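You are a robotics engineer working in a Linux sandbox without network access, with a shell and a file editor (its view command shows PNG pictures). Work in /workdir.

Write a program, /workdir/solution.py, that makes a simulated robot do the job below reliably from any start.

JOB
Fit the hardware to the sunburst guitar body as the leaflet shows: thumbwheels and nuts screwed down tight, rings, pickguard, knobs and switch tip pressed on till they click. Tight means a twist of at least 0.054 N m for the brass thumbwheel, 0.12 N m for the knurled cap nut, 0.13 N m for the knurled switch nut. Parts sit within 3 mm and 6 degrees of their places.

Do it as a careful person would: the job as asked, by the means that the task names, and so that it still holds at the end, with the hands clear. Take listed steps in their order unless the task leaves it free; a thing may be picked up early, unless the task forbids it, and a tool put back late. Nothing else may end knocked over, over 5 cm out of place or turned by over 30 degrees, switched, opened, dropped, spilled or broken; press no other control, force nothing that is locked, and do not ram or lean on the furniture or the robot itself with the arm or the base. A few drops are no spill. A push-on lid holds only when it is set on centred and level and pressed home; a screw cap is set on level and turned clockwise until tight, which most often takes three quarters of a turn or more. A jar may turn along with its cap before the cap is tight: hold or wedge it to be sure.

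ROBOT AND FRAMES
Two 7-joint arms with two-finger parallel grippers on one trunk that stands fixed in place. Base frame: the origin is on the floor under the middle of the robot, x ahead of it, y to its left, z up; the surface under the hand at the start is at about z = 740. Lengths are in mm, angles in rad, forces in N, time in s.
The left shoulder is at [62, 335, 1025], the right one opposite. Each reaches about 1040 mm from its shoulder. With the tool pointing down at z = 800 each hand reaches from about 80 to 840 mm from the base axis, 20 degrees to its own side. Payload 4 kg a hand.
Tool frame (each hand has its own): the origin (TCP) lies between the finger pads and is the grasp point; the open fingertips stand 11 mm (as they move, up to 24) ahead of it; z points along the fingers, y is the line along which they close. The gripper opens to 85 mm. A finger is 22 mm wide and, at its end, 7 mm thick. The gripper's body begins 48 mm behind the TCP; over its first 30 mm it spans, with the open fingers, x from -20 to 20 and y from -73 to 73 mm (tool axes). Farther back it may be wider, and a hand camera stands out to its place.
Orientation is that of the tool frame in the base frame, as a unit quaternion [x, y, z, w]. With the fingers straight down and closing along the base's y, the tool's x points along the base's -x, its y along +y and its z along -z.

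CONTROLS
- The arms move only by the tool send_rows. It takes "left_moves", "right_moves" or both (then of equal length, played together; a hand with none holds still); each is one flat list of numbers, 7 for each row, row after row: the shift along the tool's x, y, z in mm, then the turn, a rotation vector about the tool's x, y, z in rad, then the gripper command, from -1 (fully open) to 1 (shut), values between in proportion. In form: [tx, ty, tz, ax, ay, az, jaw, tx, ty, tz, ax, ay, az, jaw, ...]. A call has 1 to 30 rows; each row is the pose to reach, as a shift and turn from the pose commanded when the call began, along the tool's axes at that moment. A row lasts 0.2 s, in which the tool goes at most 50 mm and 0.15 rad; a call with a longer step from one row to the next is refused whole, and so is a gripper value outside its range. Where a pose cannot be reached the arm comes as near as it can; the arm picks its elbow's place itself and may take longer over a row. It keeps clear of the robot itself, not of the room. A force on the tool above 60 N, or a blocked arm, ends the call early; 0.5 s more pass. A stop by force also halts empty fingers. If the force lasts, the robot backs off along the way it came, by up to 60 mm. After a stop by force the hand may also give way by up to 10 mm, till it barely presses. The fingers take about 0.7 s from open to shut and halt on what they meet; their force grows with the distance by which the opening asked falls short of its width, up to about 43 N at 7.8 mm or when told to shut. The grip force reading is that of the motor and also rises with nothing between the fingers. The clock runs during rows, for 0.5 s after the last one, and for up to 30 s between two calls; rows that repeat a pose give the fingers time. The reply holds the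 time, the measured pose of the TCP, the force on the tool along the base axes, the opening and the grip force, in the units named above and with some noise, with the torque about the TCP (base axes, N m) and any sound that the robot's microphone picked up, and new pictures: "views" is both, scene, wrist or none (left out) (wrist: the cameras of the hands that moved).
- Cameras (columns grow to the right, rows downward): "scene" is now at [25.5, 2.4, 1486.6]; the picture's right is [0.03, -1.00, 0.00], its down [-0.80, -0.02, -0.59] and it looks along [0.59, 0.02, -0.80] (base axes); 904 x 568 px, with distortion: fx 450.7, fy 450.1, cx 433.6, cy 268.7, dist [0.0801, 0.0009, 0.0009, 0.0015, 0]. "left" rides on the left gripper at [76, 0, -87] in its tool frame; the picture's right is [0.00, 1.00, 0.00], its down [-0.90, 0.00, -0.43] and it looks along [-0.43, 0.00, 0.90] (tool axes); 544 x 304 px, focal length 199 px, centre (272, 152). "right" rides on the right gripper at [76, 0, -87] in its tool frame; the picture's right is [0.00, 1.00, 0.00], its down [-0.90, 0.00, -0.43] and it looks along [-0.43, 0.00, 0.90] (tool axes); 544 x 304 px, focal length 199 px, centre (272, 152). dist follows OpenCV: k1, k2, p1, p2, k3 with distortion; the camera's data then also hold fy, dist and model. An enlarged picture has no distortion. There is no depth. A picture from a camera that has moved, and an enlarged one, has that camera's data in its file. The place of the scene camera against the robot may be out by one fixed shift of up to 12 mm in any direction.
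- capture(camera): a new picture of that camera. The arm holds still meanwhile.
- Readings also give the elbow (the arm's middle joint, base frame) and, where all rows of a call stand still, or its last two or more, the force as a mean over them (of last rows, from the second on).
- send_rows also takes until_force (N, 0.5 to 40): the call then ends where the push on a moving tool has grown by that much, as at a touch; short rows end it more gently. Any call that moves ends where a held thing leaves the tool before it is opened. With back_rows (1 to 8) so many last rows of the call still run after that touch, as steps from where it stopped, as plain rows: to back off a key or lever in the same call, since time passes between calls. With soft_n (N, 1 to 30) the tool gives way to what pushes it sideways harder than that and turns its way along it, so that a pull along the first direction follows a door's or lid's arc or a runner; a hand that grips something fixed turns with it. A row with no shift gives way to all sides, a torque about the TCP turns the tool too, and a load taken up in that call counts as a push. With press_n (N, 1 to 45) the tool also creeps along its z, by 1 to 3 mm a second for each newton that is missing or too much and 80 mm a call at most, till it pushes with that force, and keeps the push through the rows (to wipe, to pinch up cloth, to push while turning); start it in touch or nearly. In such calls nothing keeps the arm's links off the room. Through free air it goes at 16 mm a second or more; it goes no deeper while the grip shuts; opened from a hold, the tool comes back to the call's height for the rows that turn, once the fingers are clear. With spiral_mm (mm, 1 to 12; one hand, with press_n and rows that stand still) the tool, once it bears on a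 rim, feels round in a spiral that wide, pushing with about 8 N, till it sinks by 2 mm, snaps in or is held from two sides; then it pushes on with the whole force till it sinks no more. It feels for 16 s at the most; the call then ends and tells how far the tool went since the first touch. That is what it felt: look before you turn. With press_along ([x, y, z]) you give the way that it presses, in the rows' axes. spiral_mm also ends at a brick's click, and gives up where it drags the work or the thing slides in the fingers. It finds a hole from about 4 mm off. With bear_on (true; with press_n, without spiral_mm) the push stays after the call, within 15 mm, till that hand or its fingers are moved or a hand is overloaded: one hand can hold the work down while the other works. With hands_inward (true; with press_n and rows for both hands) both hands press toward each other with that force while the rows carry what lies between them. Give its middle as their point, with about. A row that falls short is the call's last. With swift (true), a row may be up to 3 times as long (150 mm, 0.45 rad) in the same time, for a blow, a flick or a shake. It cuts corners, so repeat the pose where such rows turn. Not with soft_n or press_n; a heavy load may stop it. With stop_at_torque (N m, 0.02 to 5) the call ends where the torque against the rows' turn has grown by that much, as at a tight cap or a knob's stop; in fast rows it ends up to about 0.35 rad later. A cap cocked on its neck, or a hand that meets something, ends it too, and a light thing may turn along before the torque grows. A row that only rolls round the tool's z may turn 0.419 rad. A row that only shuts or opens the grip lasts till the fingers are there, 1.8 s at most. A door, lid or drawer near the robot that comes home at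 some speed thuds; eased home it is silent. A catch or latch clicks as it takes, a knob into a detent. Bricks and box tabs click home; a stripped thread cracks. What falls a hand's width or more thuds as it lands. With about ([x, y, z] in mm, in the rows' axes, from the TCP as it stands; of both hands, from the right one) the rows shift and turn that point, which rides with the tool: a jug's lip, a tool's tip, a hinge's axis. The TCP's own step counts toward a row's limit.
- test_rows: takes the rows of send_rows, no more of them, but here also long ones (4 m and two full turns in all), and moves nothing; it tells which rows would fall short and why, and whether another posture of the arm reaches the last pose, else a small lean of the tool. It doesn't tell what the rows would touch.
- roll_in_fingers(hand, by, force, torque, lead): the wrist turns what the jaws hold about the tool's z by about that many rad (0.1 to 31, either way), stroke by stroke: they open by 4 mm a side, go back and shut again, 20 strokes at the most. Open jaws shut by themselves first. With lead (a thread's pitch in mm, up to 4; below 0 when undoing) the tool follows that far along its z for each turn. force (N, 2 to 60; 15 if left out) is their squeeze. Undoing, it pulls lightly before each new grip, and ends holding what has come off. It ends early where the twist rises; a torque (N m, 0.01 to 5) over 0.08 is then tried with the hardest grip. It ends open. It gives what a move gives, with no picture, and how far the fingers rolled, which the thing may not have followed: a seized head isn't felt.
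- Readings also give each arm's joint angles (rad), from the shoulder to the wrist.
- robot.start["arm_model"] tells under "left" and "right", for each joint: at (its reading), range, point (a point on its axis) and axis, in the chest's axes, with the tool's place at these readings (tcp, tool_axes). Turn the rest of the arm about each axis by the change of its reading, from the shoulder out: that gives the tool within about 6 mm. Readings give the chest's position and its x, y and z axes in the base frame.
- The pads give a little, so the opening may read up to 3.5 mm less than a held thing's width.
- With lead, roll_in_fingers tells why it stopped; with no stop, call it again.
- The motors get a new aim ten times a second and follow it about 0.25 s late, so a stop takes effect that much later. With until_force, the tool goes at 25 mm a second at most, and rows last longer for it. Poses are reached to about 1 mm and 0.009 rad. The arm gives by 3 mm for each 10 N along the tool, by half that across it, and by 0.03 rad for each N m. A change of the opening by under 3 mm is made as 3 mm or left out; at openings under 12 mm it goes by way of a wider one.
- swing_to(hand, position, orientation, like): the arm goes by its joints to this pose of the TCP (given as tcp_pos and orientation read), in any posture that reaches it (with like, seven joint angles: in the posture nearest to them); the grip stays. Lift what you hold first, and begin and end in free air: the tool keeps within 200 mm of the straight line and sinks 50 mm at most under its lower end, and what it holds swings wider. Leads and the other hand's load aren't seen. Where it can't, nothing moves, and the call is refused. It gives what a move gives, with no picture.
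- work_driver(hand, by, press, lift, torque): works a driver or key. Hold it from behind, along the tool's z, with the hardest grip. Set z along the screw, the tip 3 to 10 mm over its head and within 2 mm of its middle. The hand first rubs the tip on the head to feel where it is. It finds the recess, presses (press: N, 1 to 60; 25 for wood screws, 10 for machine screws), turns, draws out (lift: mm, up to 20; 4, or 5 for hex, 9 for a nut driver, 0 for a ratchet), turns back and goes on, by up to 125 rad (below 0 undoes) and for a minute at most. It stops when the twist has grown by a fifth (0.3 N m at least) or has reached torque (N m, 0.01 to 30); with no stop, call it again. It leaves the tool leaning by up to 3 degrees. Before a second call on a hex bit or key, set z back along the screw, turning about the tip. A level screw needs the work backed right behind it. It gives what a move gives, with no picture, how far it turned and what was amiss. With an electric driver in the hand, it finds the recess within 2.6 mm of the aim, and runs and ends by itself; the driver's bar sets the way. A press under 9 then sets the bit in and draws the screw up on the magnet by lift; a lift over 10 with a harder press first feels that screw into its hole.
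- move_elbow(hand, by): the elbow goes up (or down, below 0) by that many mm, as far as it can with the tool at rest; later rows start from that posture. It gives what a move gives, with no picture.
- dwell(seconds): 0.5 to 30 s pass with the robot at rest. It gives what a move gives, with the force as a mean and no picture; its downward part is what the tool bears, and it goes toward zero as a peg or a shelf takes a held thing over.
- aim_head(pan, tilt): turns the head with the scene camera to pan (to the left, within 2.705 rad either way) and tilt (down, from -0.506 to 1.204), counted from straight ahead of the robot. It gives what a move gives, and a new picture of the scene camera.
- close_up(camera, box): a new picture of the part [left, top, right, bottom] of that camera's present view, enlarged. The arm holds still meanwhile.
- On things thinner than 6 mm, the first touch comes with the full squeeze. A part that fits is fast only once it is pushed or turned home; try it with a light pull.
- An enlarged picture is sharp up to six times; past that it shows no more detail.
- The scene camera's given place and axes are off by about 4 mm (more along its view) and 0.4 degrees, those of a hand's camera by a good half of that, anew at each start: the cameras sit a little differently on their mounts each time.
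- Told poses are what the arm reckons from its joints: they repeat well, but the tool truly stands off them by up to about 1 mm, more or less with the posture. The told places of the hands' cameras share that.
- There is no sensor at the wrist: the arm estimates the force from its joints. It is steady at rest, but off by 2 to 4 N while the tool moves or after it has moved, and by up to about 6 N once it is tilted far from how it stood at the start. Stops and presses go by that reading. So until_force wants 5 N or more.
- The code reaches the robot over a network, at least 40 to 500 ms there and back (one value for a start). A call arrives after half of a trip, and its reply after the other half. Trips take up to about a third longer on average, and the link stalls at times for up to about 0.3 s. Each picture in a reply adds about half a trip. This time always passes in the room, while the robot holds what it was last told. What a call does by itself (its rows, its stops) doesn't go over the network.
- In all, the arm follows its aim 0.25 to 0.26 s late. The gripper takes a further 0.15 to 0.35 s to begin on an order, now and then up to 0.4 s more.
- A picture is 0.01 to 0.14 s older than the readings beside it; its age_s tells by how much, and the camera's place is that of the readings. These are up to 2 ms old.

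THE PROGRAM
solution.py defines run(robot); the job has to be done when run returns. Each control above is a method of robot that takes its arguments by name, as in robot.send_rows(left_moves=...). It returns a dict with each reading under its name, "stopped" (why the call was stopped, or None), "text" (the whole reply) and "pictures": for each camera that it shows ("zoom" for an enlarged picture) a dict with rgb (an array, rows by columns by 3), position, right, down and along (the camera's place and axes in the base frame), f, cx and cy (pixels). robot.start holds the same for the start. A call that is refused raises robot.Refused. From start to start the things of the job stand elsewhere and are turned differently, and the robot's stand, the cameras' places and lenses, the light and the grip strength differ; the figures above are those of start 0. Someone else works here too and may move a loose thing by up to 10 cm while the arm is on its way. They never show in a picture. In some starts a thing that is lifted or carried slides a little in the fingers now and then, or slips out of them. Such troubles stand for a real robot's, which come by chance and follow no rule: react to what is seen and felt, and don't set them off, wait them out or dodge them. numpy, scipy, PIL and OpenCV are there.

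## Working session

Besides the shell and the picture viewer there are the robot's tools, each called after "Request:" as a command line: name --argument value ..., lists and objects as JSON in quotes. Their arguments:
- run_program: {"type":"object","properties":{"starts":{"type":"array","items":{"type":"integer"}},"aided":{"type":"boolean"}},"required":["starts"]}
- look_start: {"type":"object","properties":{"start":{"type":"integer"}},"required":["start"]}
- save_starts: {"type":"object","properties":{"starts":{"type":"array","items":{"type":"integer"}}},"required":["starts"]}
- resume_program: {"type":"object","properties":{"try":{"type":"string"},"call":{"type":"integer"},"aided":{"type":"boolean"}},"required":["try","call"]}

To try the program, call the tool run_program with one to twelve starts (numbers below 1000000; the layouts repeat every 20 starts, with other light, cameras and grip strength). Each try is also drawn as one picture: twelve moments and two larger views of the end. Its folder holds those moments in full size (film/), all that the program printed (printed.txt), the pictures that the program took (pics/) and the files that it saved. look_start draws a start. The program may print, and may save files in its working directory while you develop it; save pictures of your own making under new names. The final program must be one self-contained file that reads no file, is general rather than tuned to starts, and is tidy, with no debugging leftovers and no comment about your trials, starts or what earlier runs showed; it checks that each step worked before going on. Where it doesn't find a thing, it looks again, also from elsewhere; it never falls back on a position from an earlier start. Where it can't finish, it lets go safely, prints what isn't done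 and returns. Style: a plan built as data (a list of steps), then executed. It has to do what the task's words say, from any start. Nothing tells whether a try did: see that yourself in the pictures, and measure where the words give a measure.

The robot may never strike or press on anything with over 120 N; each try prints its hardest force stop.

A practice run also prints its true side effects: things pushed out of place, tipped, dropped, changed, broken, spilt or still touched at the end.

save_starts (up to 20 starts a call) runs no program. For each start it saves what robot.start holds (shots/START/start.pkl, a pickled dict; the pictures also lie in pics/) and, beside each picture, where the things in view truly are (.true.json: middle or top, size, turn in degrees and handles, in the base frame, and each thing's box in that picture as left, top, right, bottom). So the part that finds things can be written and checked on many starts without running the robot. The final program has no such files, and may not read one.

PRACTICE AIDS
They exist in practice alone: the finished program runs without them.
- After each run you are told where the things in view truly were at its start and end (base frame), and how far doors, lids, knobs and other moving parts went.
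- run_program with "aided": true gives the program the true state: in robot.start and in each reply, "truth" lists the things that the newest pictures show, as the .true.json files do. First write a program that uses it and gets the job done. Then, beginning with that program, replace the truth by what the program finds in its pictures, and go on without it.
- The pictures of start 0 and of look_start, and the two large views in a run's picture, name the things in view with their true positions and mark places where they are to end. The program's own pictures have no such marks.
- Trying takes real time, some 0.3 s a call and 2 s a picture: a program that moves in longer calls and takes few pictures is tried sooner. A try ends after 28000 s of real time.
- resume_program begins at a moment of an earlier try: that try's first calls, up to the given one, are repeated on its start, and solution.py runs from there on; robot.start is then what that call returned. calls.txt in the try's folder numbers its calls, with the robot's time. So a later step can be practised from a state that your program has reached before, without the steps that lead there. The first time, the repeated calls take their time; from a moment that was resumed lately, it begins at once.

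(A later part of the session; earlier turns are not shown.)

View /tmp/all0.png

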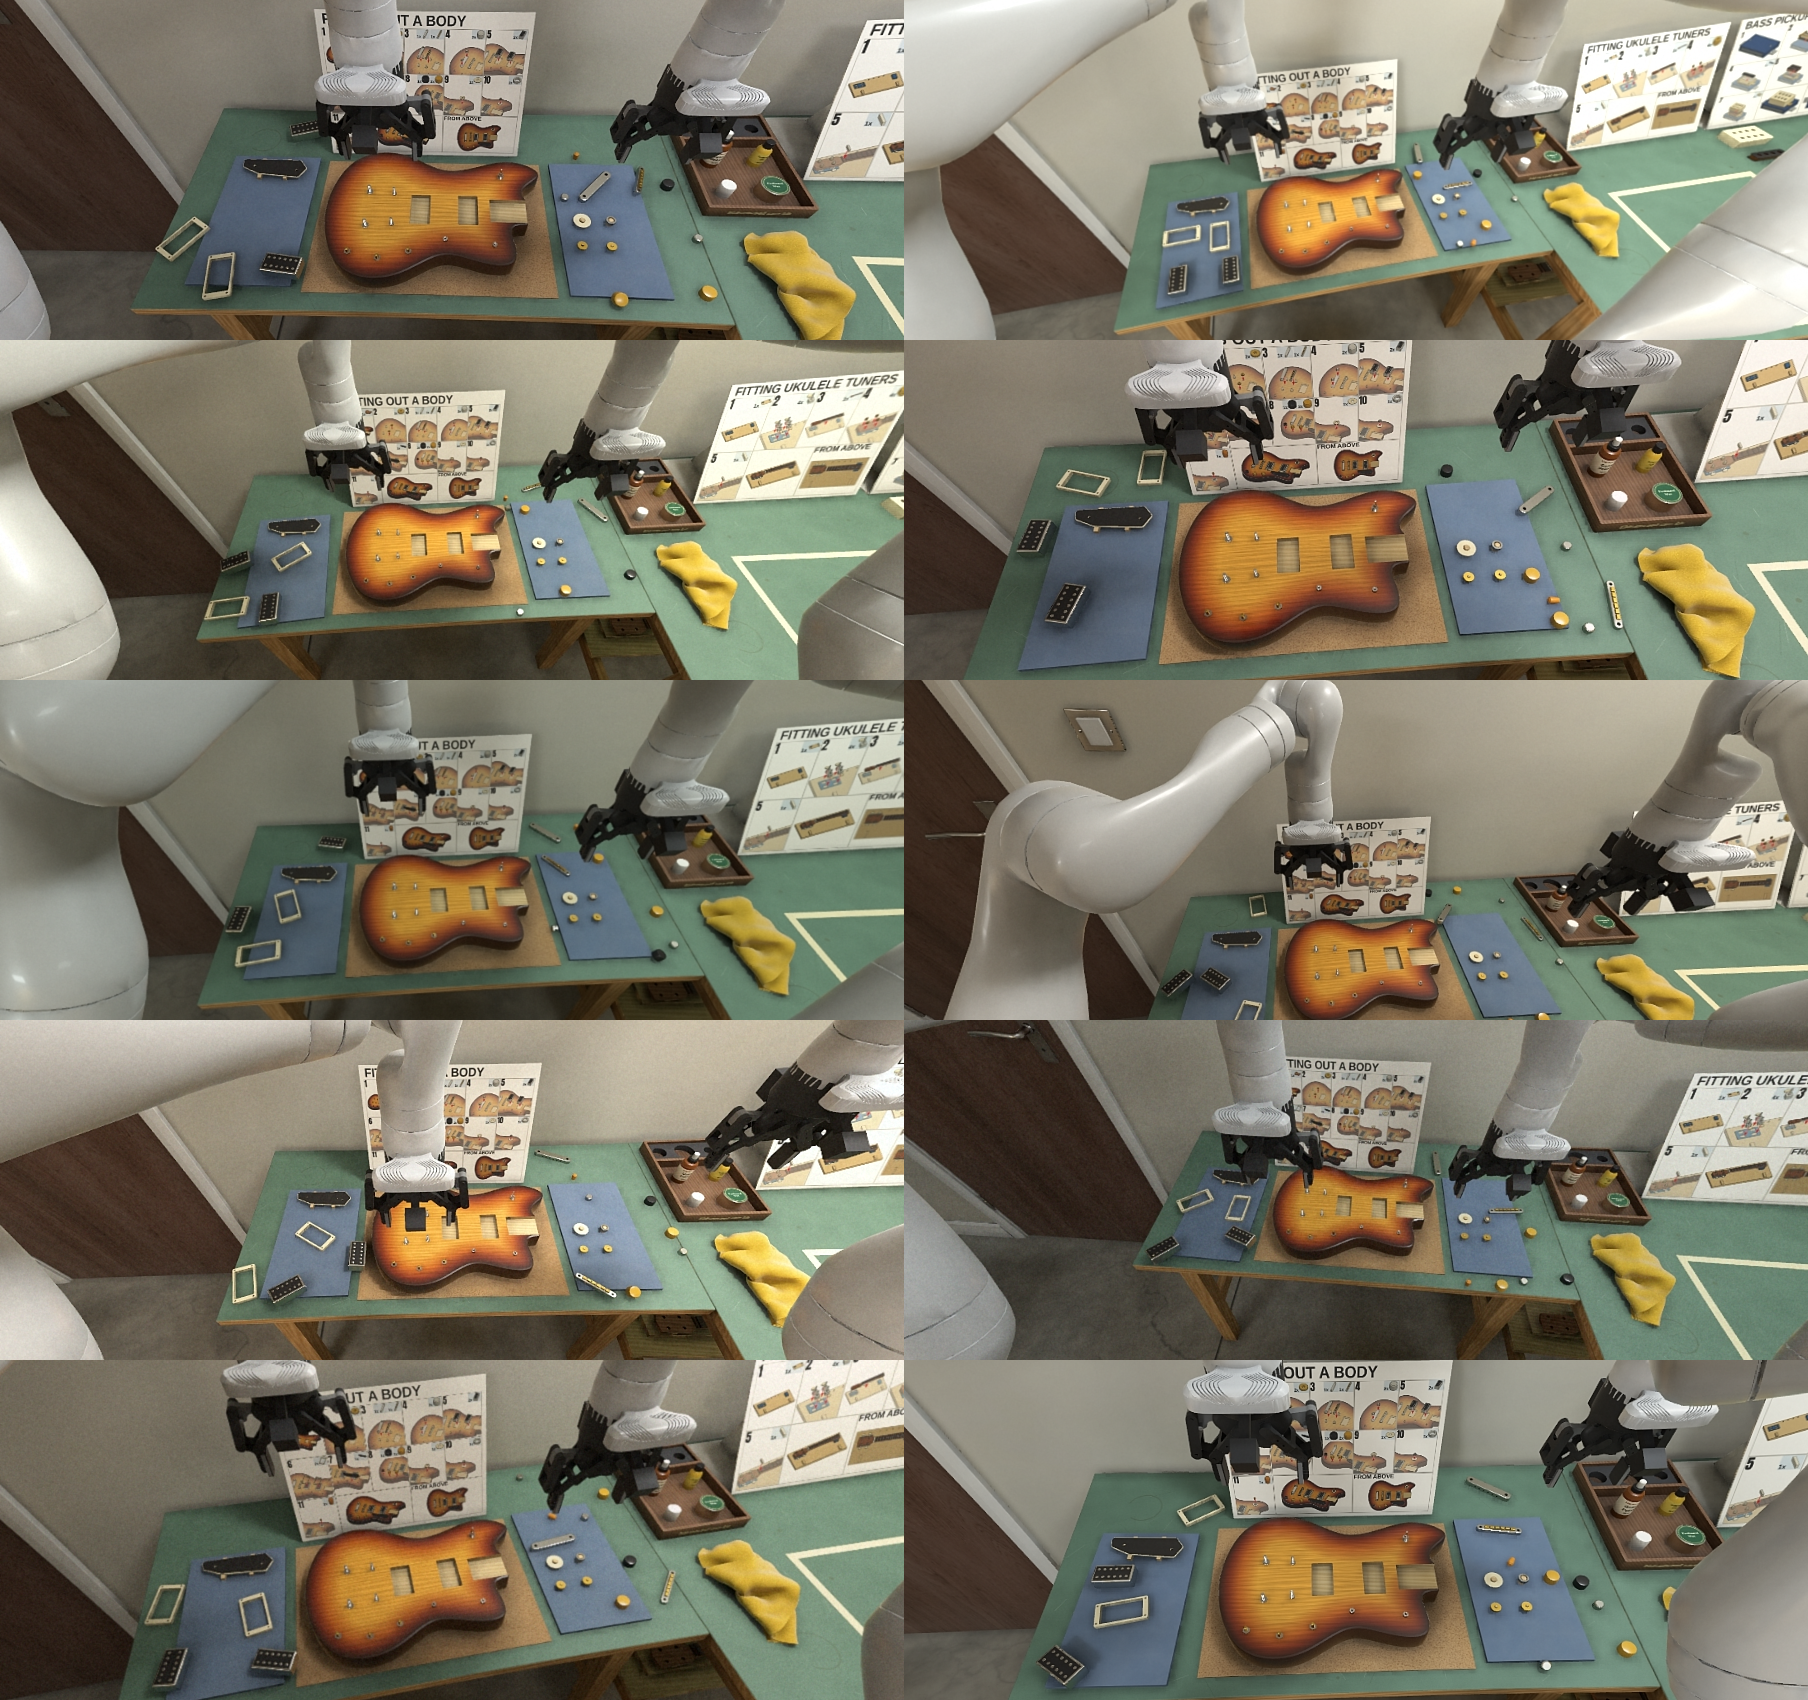

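View /tmp/all1.png

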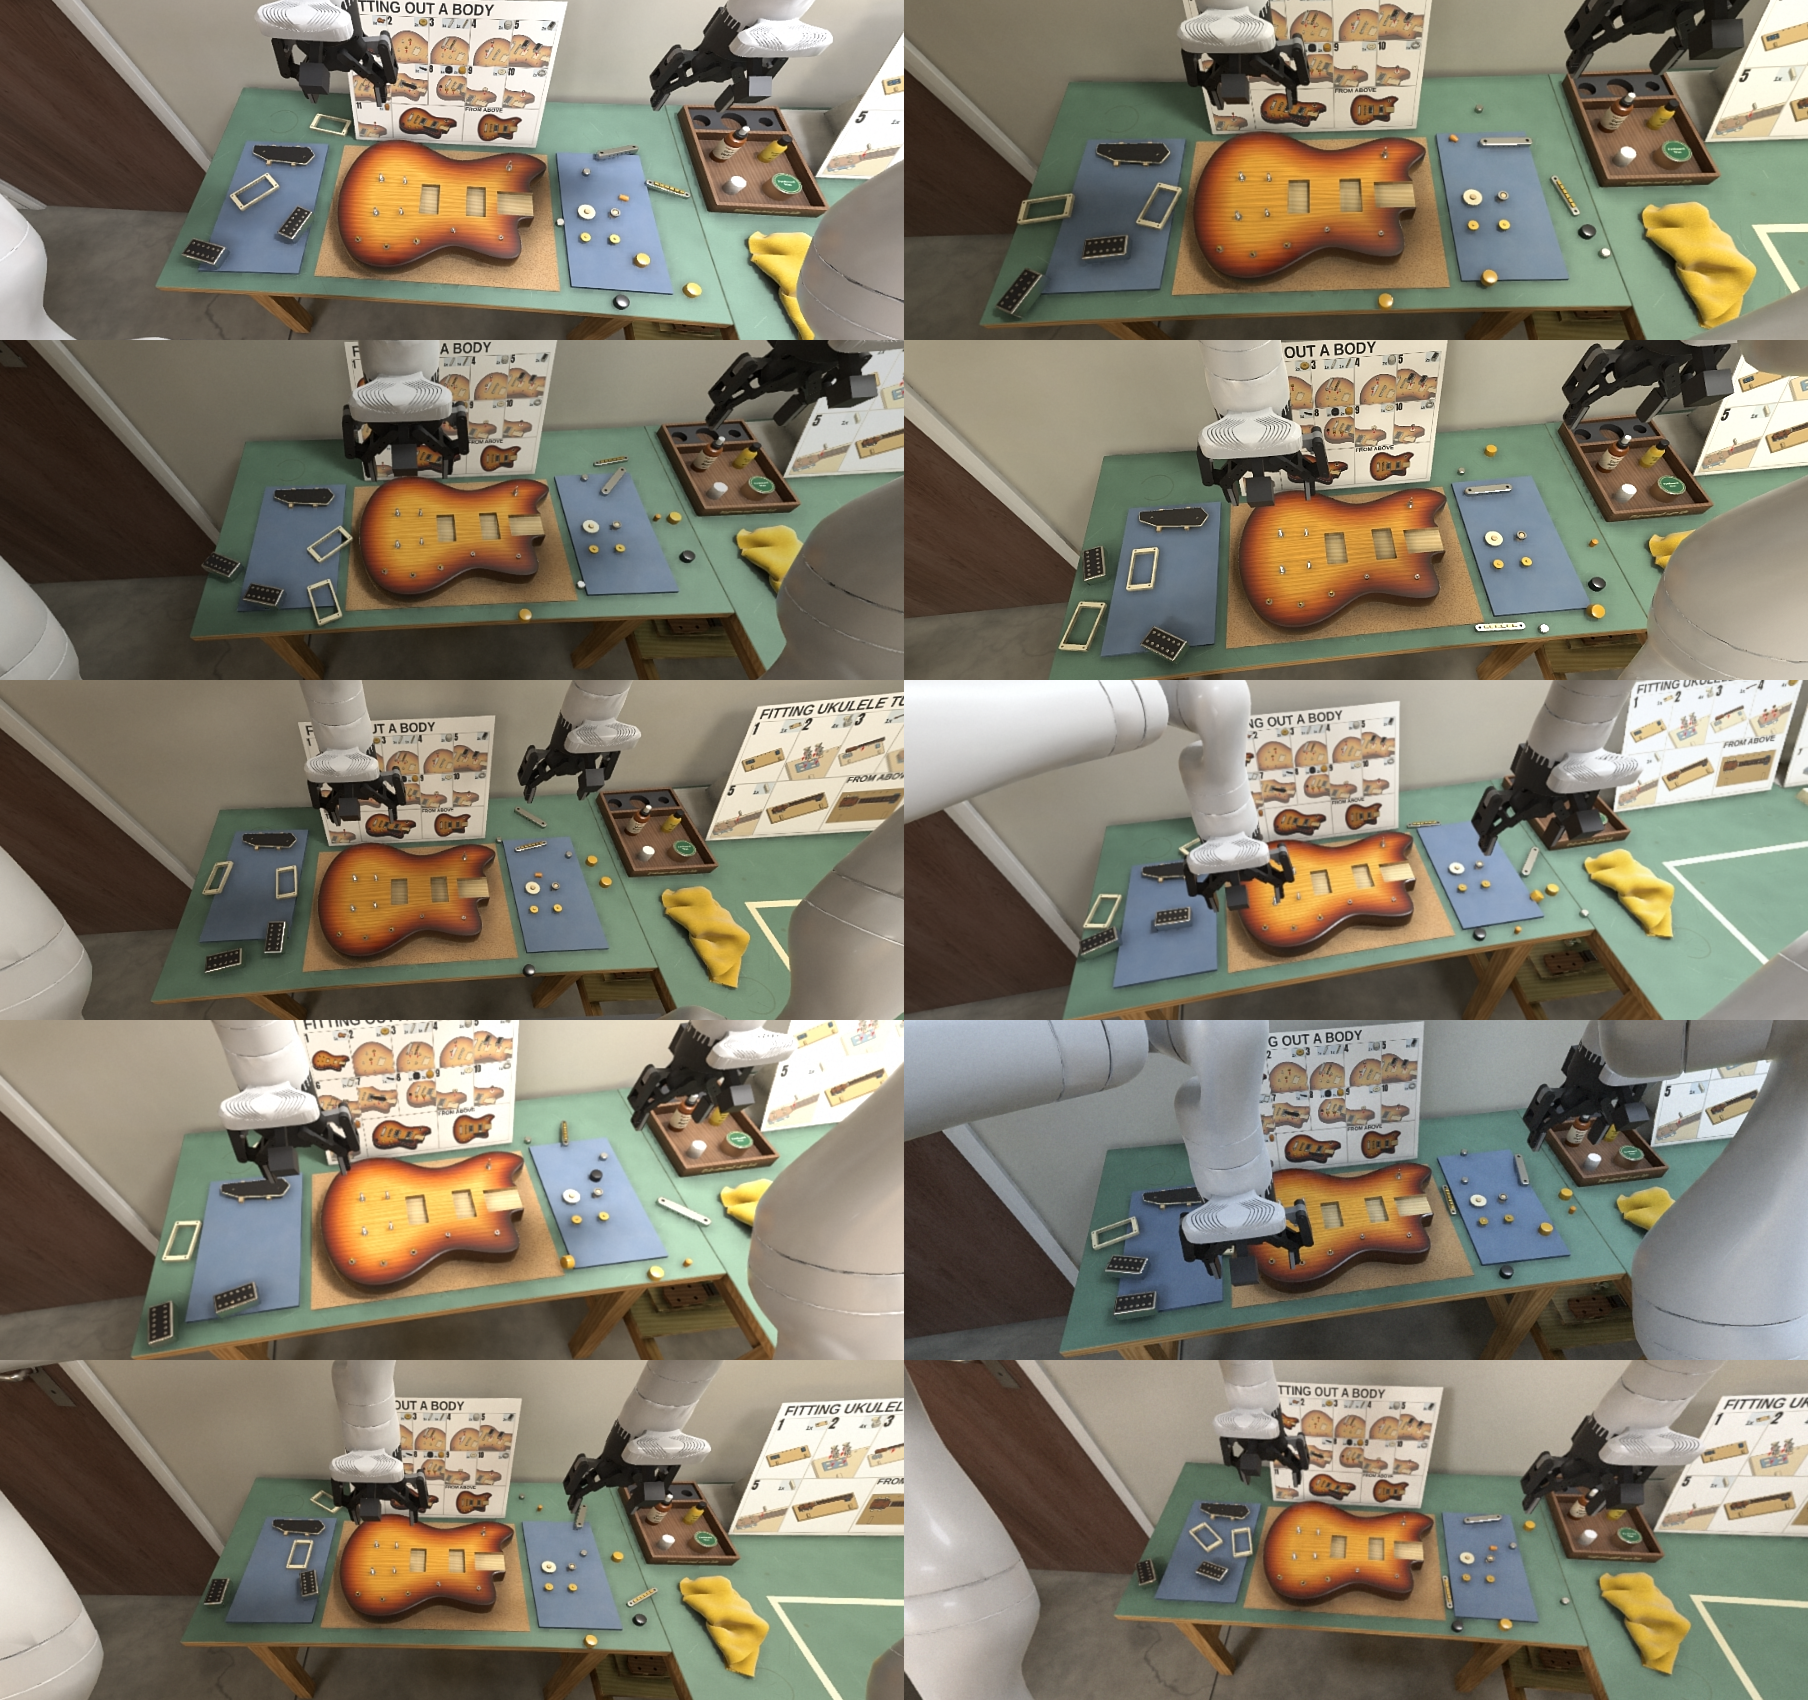

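```bash
mkdir -p /workdir/dev; cd /workdir; cat > dev/lib0.py <<'EOF'
import numpy as np, cv2, pickle, time
from scipy.spatial.transform import Rotation as Rot
def Rdown(yaw=0.0):
    return Rot.from_euler('z', yaw).as_matrix() @ np.diag([-1.0, 1.0, -1.0])
class A:
    def __init__(s, robot):
        s.r=robot; s.last=robot.start; s.jaw={'left':-1,'right':-1}; s.n=0; s.pics={}
    def pose(s,h):
        return np.array(s.last[h+'_tcp_pos'],float), Rot.from_quat(s.last[h+'_orientation']).as_matrix()
    def move(s,h,p,R=None,jaw=None,step=40,astep=0.13,hold=1,**kw):
        p0,R0=s.pose(h)
        if R is None: R=R0
        if jaw is not None: s.jaw[h]=jaw
        d=R0.T@(np.array(p,float)-p0); a=Rot.from_matrix(R0.T@R).as_rotvec()
        n=int(max(1,np.ceil(np.linalg.norm(d)/step),np.ceil(np.linalg.norm(a)/astep)))
        rows=[]
        for i in list(range(1,n+1))+[n]*hold:
            rows+=list(d*i/n)+list(a*i/n)+[s.jaw[h]]
        s.last=s.r.send_rows(**{h+'_moves':[float(x) for x in rows]},**kw)
        return s.last
    def snap(s,name,cam,box=None):
        r=s.r.capture(camera=cam) if box is None else s.r.close_up(camera=cam,box=[int(b) for b in box])
        p=r['pictures'][cam if box is None else 'zoom']
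        s.pics[name]=p
        cv2.imwrite(name+'.png',p['rgb'][:,:,::-1])
        print(name,p['rgb'].shape,{k:v for k,v in p.items() if k!='rgb'},r.get('t'))
        return p
    def save(s):
        pickle.dump(s.pics,open('mypics.pkl','wb'))
EOF
cat dev/lib0.py > solution.py; cat >> solution.py <<'EOF'
def run(robot):
    a=A(robot)
    t0=time.time()
    print(a.move('left',[450,450,1050],Rdown())['text'])
    a.snap('s_full','scene')
    a.snap('leaf_all','scene',[305,60,545,220])
    for i in range(3):
        for j in range(2):
            a.snap(f'leaf_{i}{j}','scene',[310+j*105,80+i*45,310+j*105+120,80+i*45+60])
    a.snap('body','scene',[310,200,560,350])
    a.snap('partsR','scene',[540,200,740,380])
    a.snap('partsL','scene',[140,170,340,370])
    print(time.time()-t0)
    a.save()
EOF
```

```text
(no output)
```

Request:
run_program --starts '[0]' --aided true

```text
start 0: the program ran to its end; ended at 6 s after 12 calls; force stops 0; side effects: none; picture: runs/002_start0/film.png
truly, at the start (base frame, mm): chrome pickup middle [799.0, 328.0, 752.0], turned 19.0 degrees; chrome pickup middle [433.0, 298.0, 760.0], turned -8.0 degrees; saddle bridge middle [666.0, -414.0, 754.0], turned 66.0 degrees; tailpiece bar middle [645.0, -316.0, 754.0], turned 47.0 degrees; switch washer middle [555.0, -276.0, 756.0], turned -90.0 degrees; pickup ring middle [497.0, 506.0, 748.0], turned -125.0 degrees; pickup ring middle [416.0, 410.0, 752.0], turned 101.0 degrees; black pickguard middle [676.0, 372.0, 757.0], turned -90.0 degrees; brass thumbwheel middle [495.0, -321.0, 757.0], turned -90.0 degrees; knurled cap nut middle [614.0, -249.0, 754.0], turned -97.0 degrees; brass thumbwheel middle [495.0, -266.0, 757.0], turned -90.0 degrees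; knurled cap nut middle [525.0, -489.0, 746.0], turned -45.0 degrees; gold volume knob middle [409.0, -470.0, 748.0], turned 134.0 degrees; gold volume knob middle [388.0, -313.0, 753.0], turned -102.0 degrees; black tone knob middle [659.0, -470.0, 748.0], turned -1.0 degrees; knurled switch nut middle [555.0, -331.0, 758.0], turned -90.0 degrees
truly, at the end (base frame, mm): chrome pickup middle [799.0, 328.0, 752.0], turned 19.0 degrees; chrome pickup middle [433.0, 298.0, 760.0], turned -8.0 degrees; saddle bridge middle [666.0, -414.0, 754.0], turned 66.0 degrees; tailpiece bar middle [645.0, -316.0, 754.0], turned 47.0 degrees; switch washer middle [555.0, -276.0, 756.0], turned -90.0 degrees; pickup ring middle [497.0, 506.0, 748.0], turned -125.0 degrees; pickup ring middle [416.0, 410.0, 752.0], turned 101.0 degrees; black pickguard middle [676.0, 372.0, 757.0], turned -90.0 degrees; brass thumbwheel middle [495.0, -321.0, 757.0], turned -90.0 degrees; knurled cap nut middle [614.0, -249.0, 754.0], turned -97.0 degrees; brass thumbwheel middle [495.0, -266.0, 757.0], turned -90.0 degrees; knurled cap nut middle [525.0, -489.0, 746.0], turned -45.0 degrees; gold volume knob middle [409.0, -470.0, 748.0], turned 134.0 degrees; gold volume knob middle [388.0, -313.0, 753.0], turned -102.0 degrees; black tone knob middle [659.0, -470.0, 748.0], turned -1.0 degrees; knurled switch nut middle [555.0, -331.0, 758.0], turned -90.0 degrees
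.0234, -0.5947]), 'along': array([ 0.5944,  0.0173, -0.804 ]), 'f': 1634.4, 'cx': 483.1, 'cy': 746.3, 'age_s': 0.129} None
leaf_00 (571, 904, 3) {'position': array([  25.5,    2.4, 1486.6]), 'right': array([ 0.0291, -0.9996,  0.    ]), 'down': array([-0.8036, -0.0234, -0.5947]), 'along': array([ 0.5944,  0.0173, -0.804 ]), 'f': 3429.8, 'cx': 931.3, 'cy': 1480.4, 'age_s': 0.129} None
leaf_01 (571, 904, 3) {'position': array([  25.5,    2.4, 1486.6]), 'right': array([ 0.029 , -0.9996,  0.    ]), 'down': array([-0.8036, -0.0234, -0.5947]), 'along': array([ 0.5944,  0.0173, -0.804 ]), 'f': 3427.4, 'cx': 141.2, 'cy': 1479.6, 'age_s': 0.126} None
leaf_10 (571, 904, 3) {'position': array([  25.5,    2.4, 1486.6]), 'right': array([ 0.029 , -0.9996,  0.    ]), 'down': array([-0.8036, -0.0234, -0.5947]), 'along': array([ 0.5944,  0.0173, -0.804 ]), 'f': 3420.4, 'cx': 931.2, 'cy': 1143.2, 'age_s': 0.114} None
leaf_11 (571, 904, 3) {'position': array([  25.5,    2.4, 1486.6]), 'right': array([ 0.029 , -0.9996,  0.    ]), 'down': array([-0.8036, -0.0234, -0.5947]), 'along': array([ 0.5944,  0.0173, -0.804 ]), 'f': 3418.0, 'cx': 140.9, 'cy': 1142.6, 'age_s': 0.134} None
leaf_20 (571, 904, 3) {'position': array([  25.5,    2.4, 1486.6]), 'right': array([ 0.029 , -0.9996,  0.    ]), 'down': array([-0.8036, -0.0234, -0.5947]), 'along': array([ 0.5944,  0.0173, -0.804 ]), 'f': 3413.3, 'cx': 931.1, 'cy': 804.2, 'age_s': 0.121} None
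leaf_21 (571, 904, 3) {'position': array([  25.5,    2.4, 1486.6]), 'right': array([ 0.029 , -0.9996,  0.    ]), 'down': array([-0.8036, -0.0234, -0.5947]), 'along': array([ 0.5944,  0.0173, -0.804 ]), 'f': 3411.0, 'cx': 140.5, 'cy': 803.8, 'age_s': 0.109} None
body (571, 904, 3) {'position': array([  25.5,    2.4, 1486.6]), 'right': array([ 0.029 , -0.9996,  0.    ]), 'down': array([-0.8036, -0.0234, -0.5947]), 'along': array([ 0.5944,  0.0173, -0.804 ]), 'f': 1639.8, 'cx': 447.6, 'cy': 262.6, 'age_s': 0.132} None
partsR (571, 904, 3) {'position': array([  25.5,    2.4, 1486.6]), 'right': array([ 0.029 , -0.9996,  0.    ]), 'down': array([-0.8036, -0.0234, -0.5947]), 'along': array([ 0.5944,  0.0173, -0.804 ]), 'f': 1439.7, 'cx': -187.6, 'cy': 218.3, 'age_s': 0.129} None
partsL (571, 904, 3) {'position': array([  25.5,    2.4, 1486.6]), 'right': array([ 0.029 , -0.9996,  0.    ]), 'down': array([-0.8036, -0.0234, -0.5947]), 'along': array([ 0.5944,  0.0173, -0.804 ]), 'f': 1292.7, 'cx': 994.3, 'cy': 281.7, 'age_s': 0.107} None
27.041893005371094
```

```bash
cd /workdir; ls -R runs/002_start0 | head -60; head -c 1500 runs/002_start0/printed.txt; cat runs/002_start0/calls.txt
```

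```text
runs/002_start0:
body.png
calls.txt
film
film.png
leaf_00.png
leaf_01.png
leaf_10.png
leaf_11.png
leaf_20.png
leaf_21.png
leaf_all.png
mypics.pkl
partsL.png
partsR.png
pics
printed.txt
s_full.png
solution.py

runs/002_start0/film:
00_0s.png
01_0s.png
02_0s.png
03_3s.png
04_3s.png
05_3s.png
06_3s.png
07_3s.png
08_3s.png
09_6s.png
10_6s.png
11_6s.png

runs/002_start0/pics:
000_left.json
000_left.png
000_right.json
000_right.png
000_scene.json
000_scene.png
002_scene.json
002_scene.png
003_zoom.json
003_zoom.png
004_zoom.json
004_zoom.png
005_zoom.json
005_zoom.png
006_zoom.json
006_zoom.png
007_zoom.json
007_zoom.png
008_zoom.json
008_zoom.png
009_zoom.json
009_zoom.png
010_zoom.json
010_zoom.png
011_zoom.json
t: 3.1
left_tcp_pos: [449.5, 449.8, 1050.5]
left_orientation: [0.0, 1.0, -0.001, 0.001]
left_ft_force: [1.5, -1.3, 0.6]
left_ft_torque: [0.14, 0.1, -0.03]
left_gripper_width: 85.0
left_finger_force: 0.0
left_joint angles: [-1.033, 0.433, -1.089, 1.538, 0.384, 1.403, 3.061]
left_elbow: [140.1, 481.9, 1409.3]
right_tcp_pos: [506.5, -309.8, 996.4]
right_orientation: [-0.001, 1.0, 0.0, -0.001]
right_ft_force: [0.1, -0.1, 0.0]
right_ft_torque: [0.02, -0.01, -0.01]
right_gripper_width: 85.0
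right_finger_force: 0.1
right_joint angles: [-0.574, 0.562, -1.002, 1.534, 0.483, 1.312, 2.662]
right_elbow: [240.1, -456.0, 1384.0]
left joints allow a turn about the tool's z of: [0.698, -6.283]
chest position: [0.1, 0.1, 1024.8]
chest axes: [[1.0, 0.0001, 0.0], [-0.0001, 1.0, 0.0], [0.0, 0.0, 1.0]]
head pan, tilt: [0.03, 0.934]
s_full (568, 904, 3) {'position': array([  25.5,    2.4, 1486.6]), 'right': array([ 0.0291, -0.9996,  0.    ]), 'down': array([-0.8036, -0.0234, -0.5946]), 'along': array([ 0.5944,  0.0173, -0.804 ]), 'f': 450.7, 'cx': 433.6, 'cy': 268.7, 'fy': 450.1, 'dist': array([0.0801, 0.0009, 0.0009, 0.0015, 0.    ]), 'model': 'radial', 'age_s': 0.115} None
leaf_all (571, 904, 3) {'position': array([  25.5,    2.4, 1486.6]), 'right': array([ 0.0291, -0.9996,  0.    ]), 'down': array([-0.8036, -0.0234, -0.5947]), 'along': array([ 0.5944,  0.0173, -0.804 ]), 'f': 1634.4, 'cx': 483.1, 'cy': 746.3, 'age_s': 0.129} None
leaf_00 (571, 904, 3) {'position': array([  25.5,    2.4, 1486.6]1 3.1 s send_rows
2 3.2 s capture
3 3.5 s close_up
4 3.7 s close_up
5 3.9 s close_up
6 4.2 s close_up
7 4.4 s close_up
8 4.6 s close_up
9 4.8 s close_up
10 5.0 s close_up
11 5.2 s close_up
12 5.5 s close_up
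```

View /workdir/runs/002_start0/film.png

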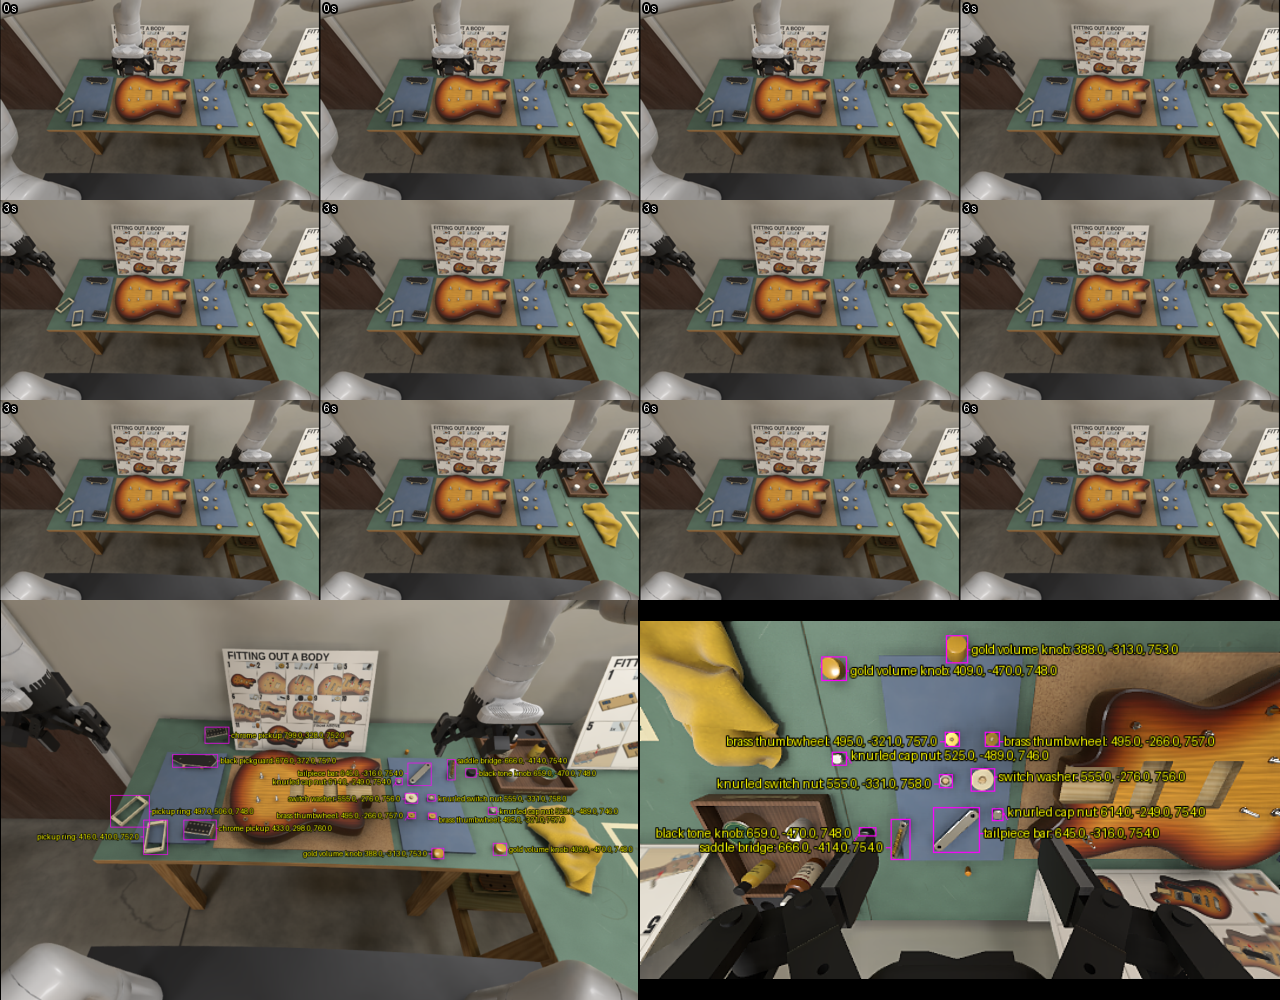

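View /workdir/runs/002_start0/leaf_all.png

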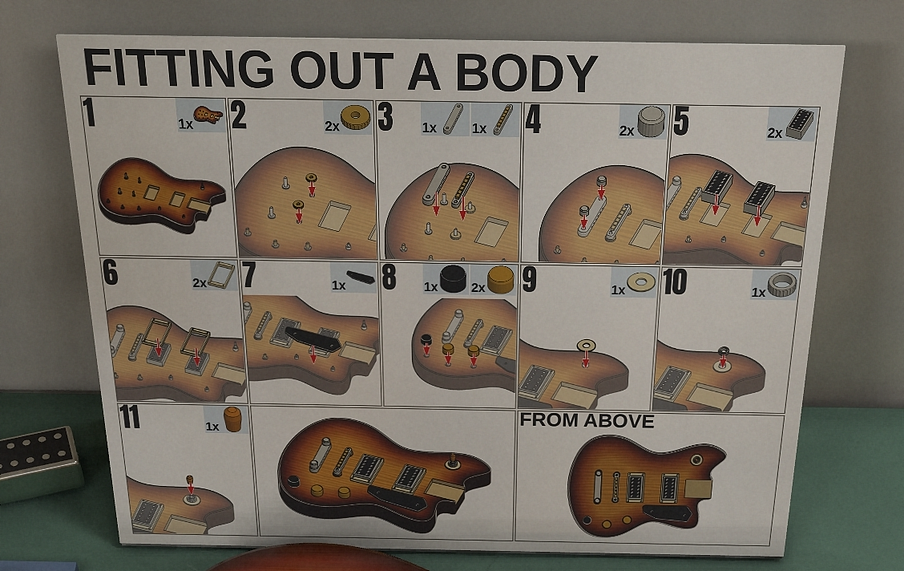

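```bash
cd /workdir/runs/002_start0; python3 -c "
from PIL import Image
W=Image.new('RGB',(904*2,571*2))
for k,(i,j) in enumerate([(0,0),(0,1),(2,0),(2,1)]):
    W.paste(Image.open(f'leaf_{i}{j}.png'),((k%2)*904,(k//2)*571))
W.save('/tmp/leaf.png')
W=Image.new('RGB',(904*2,571*2))
for k,n in enumerate(['leaf_10','leaf_11','body','partsR']):
    W.paste(Image.open(f'{n}.png'),((k%2)*904,(k//2)*571))
W.save('/tmp/leaf2.png')
"
```

```text
(no output)
```

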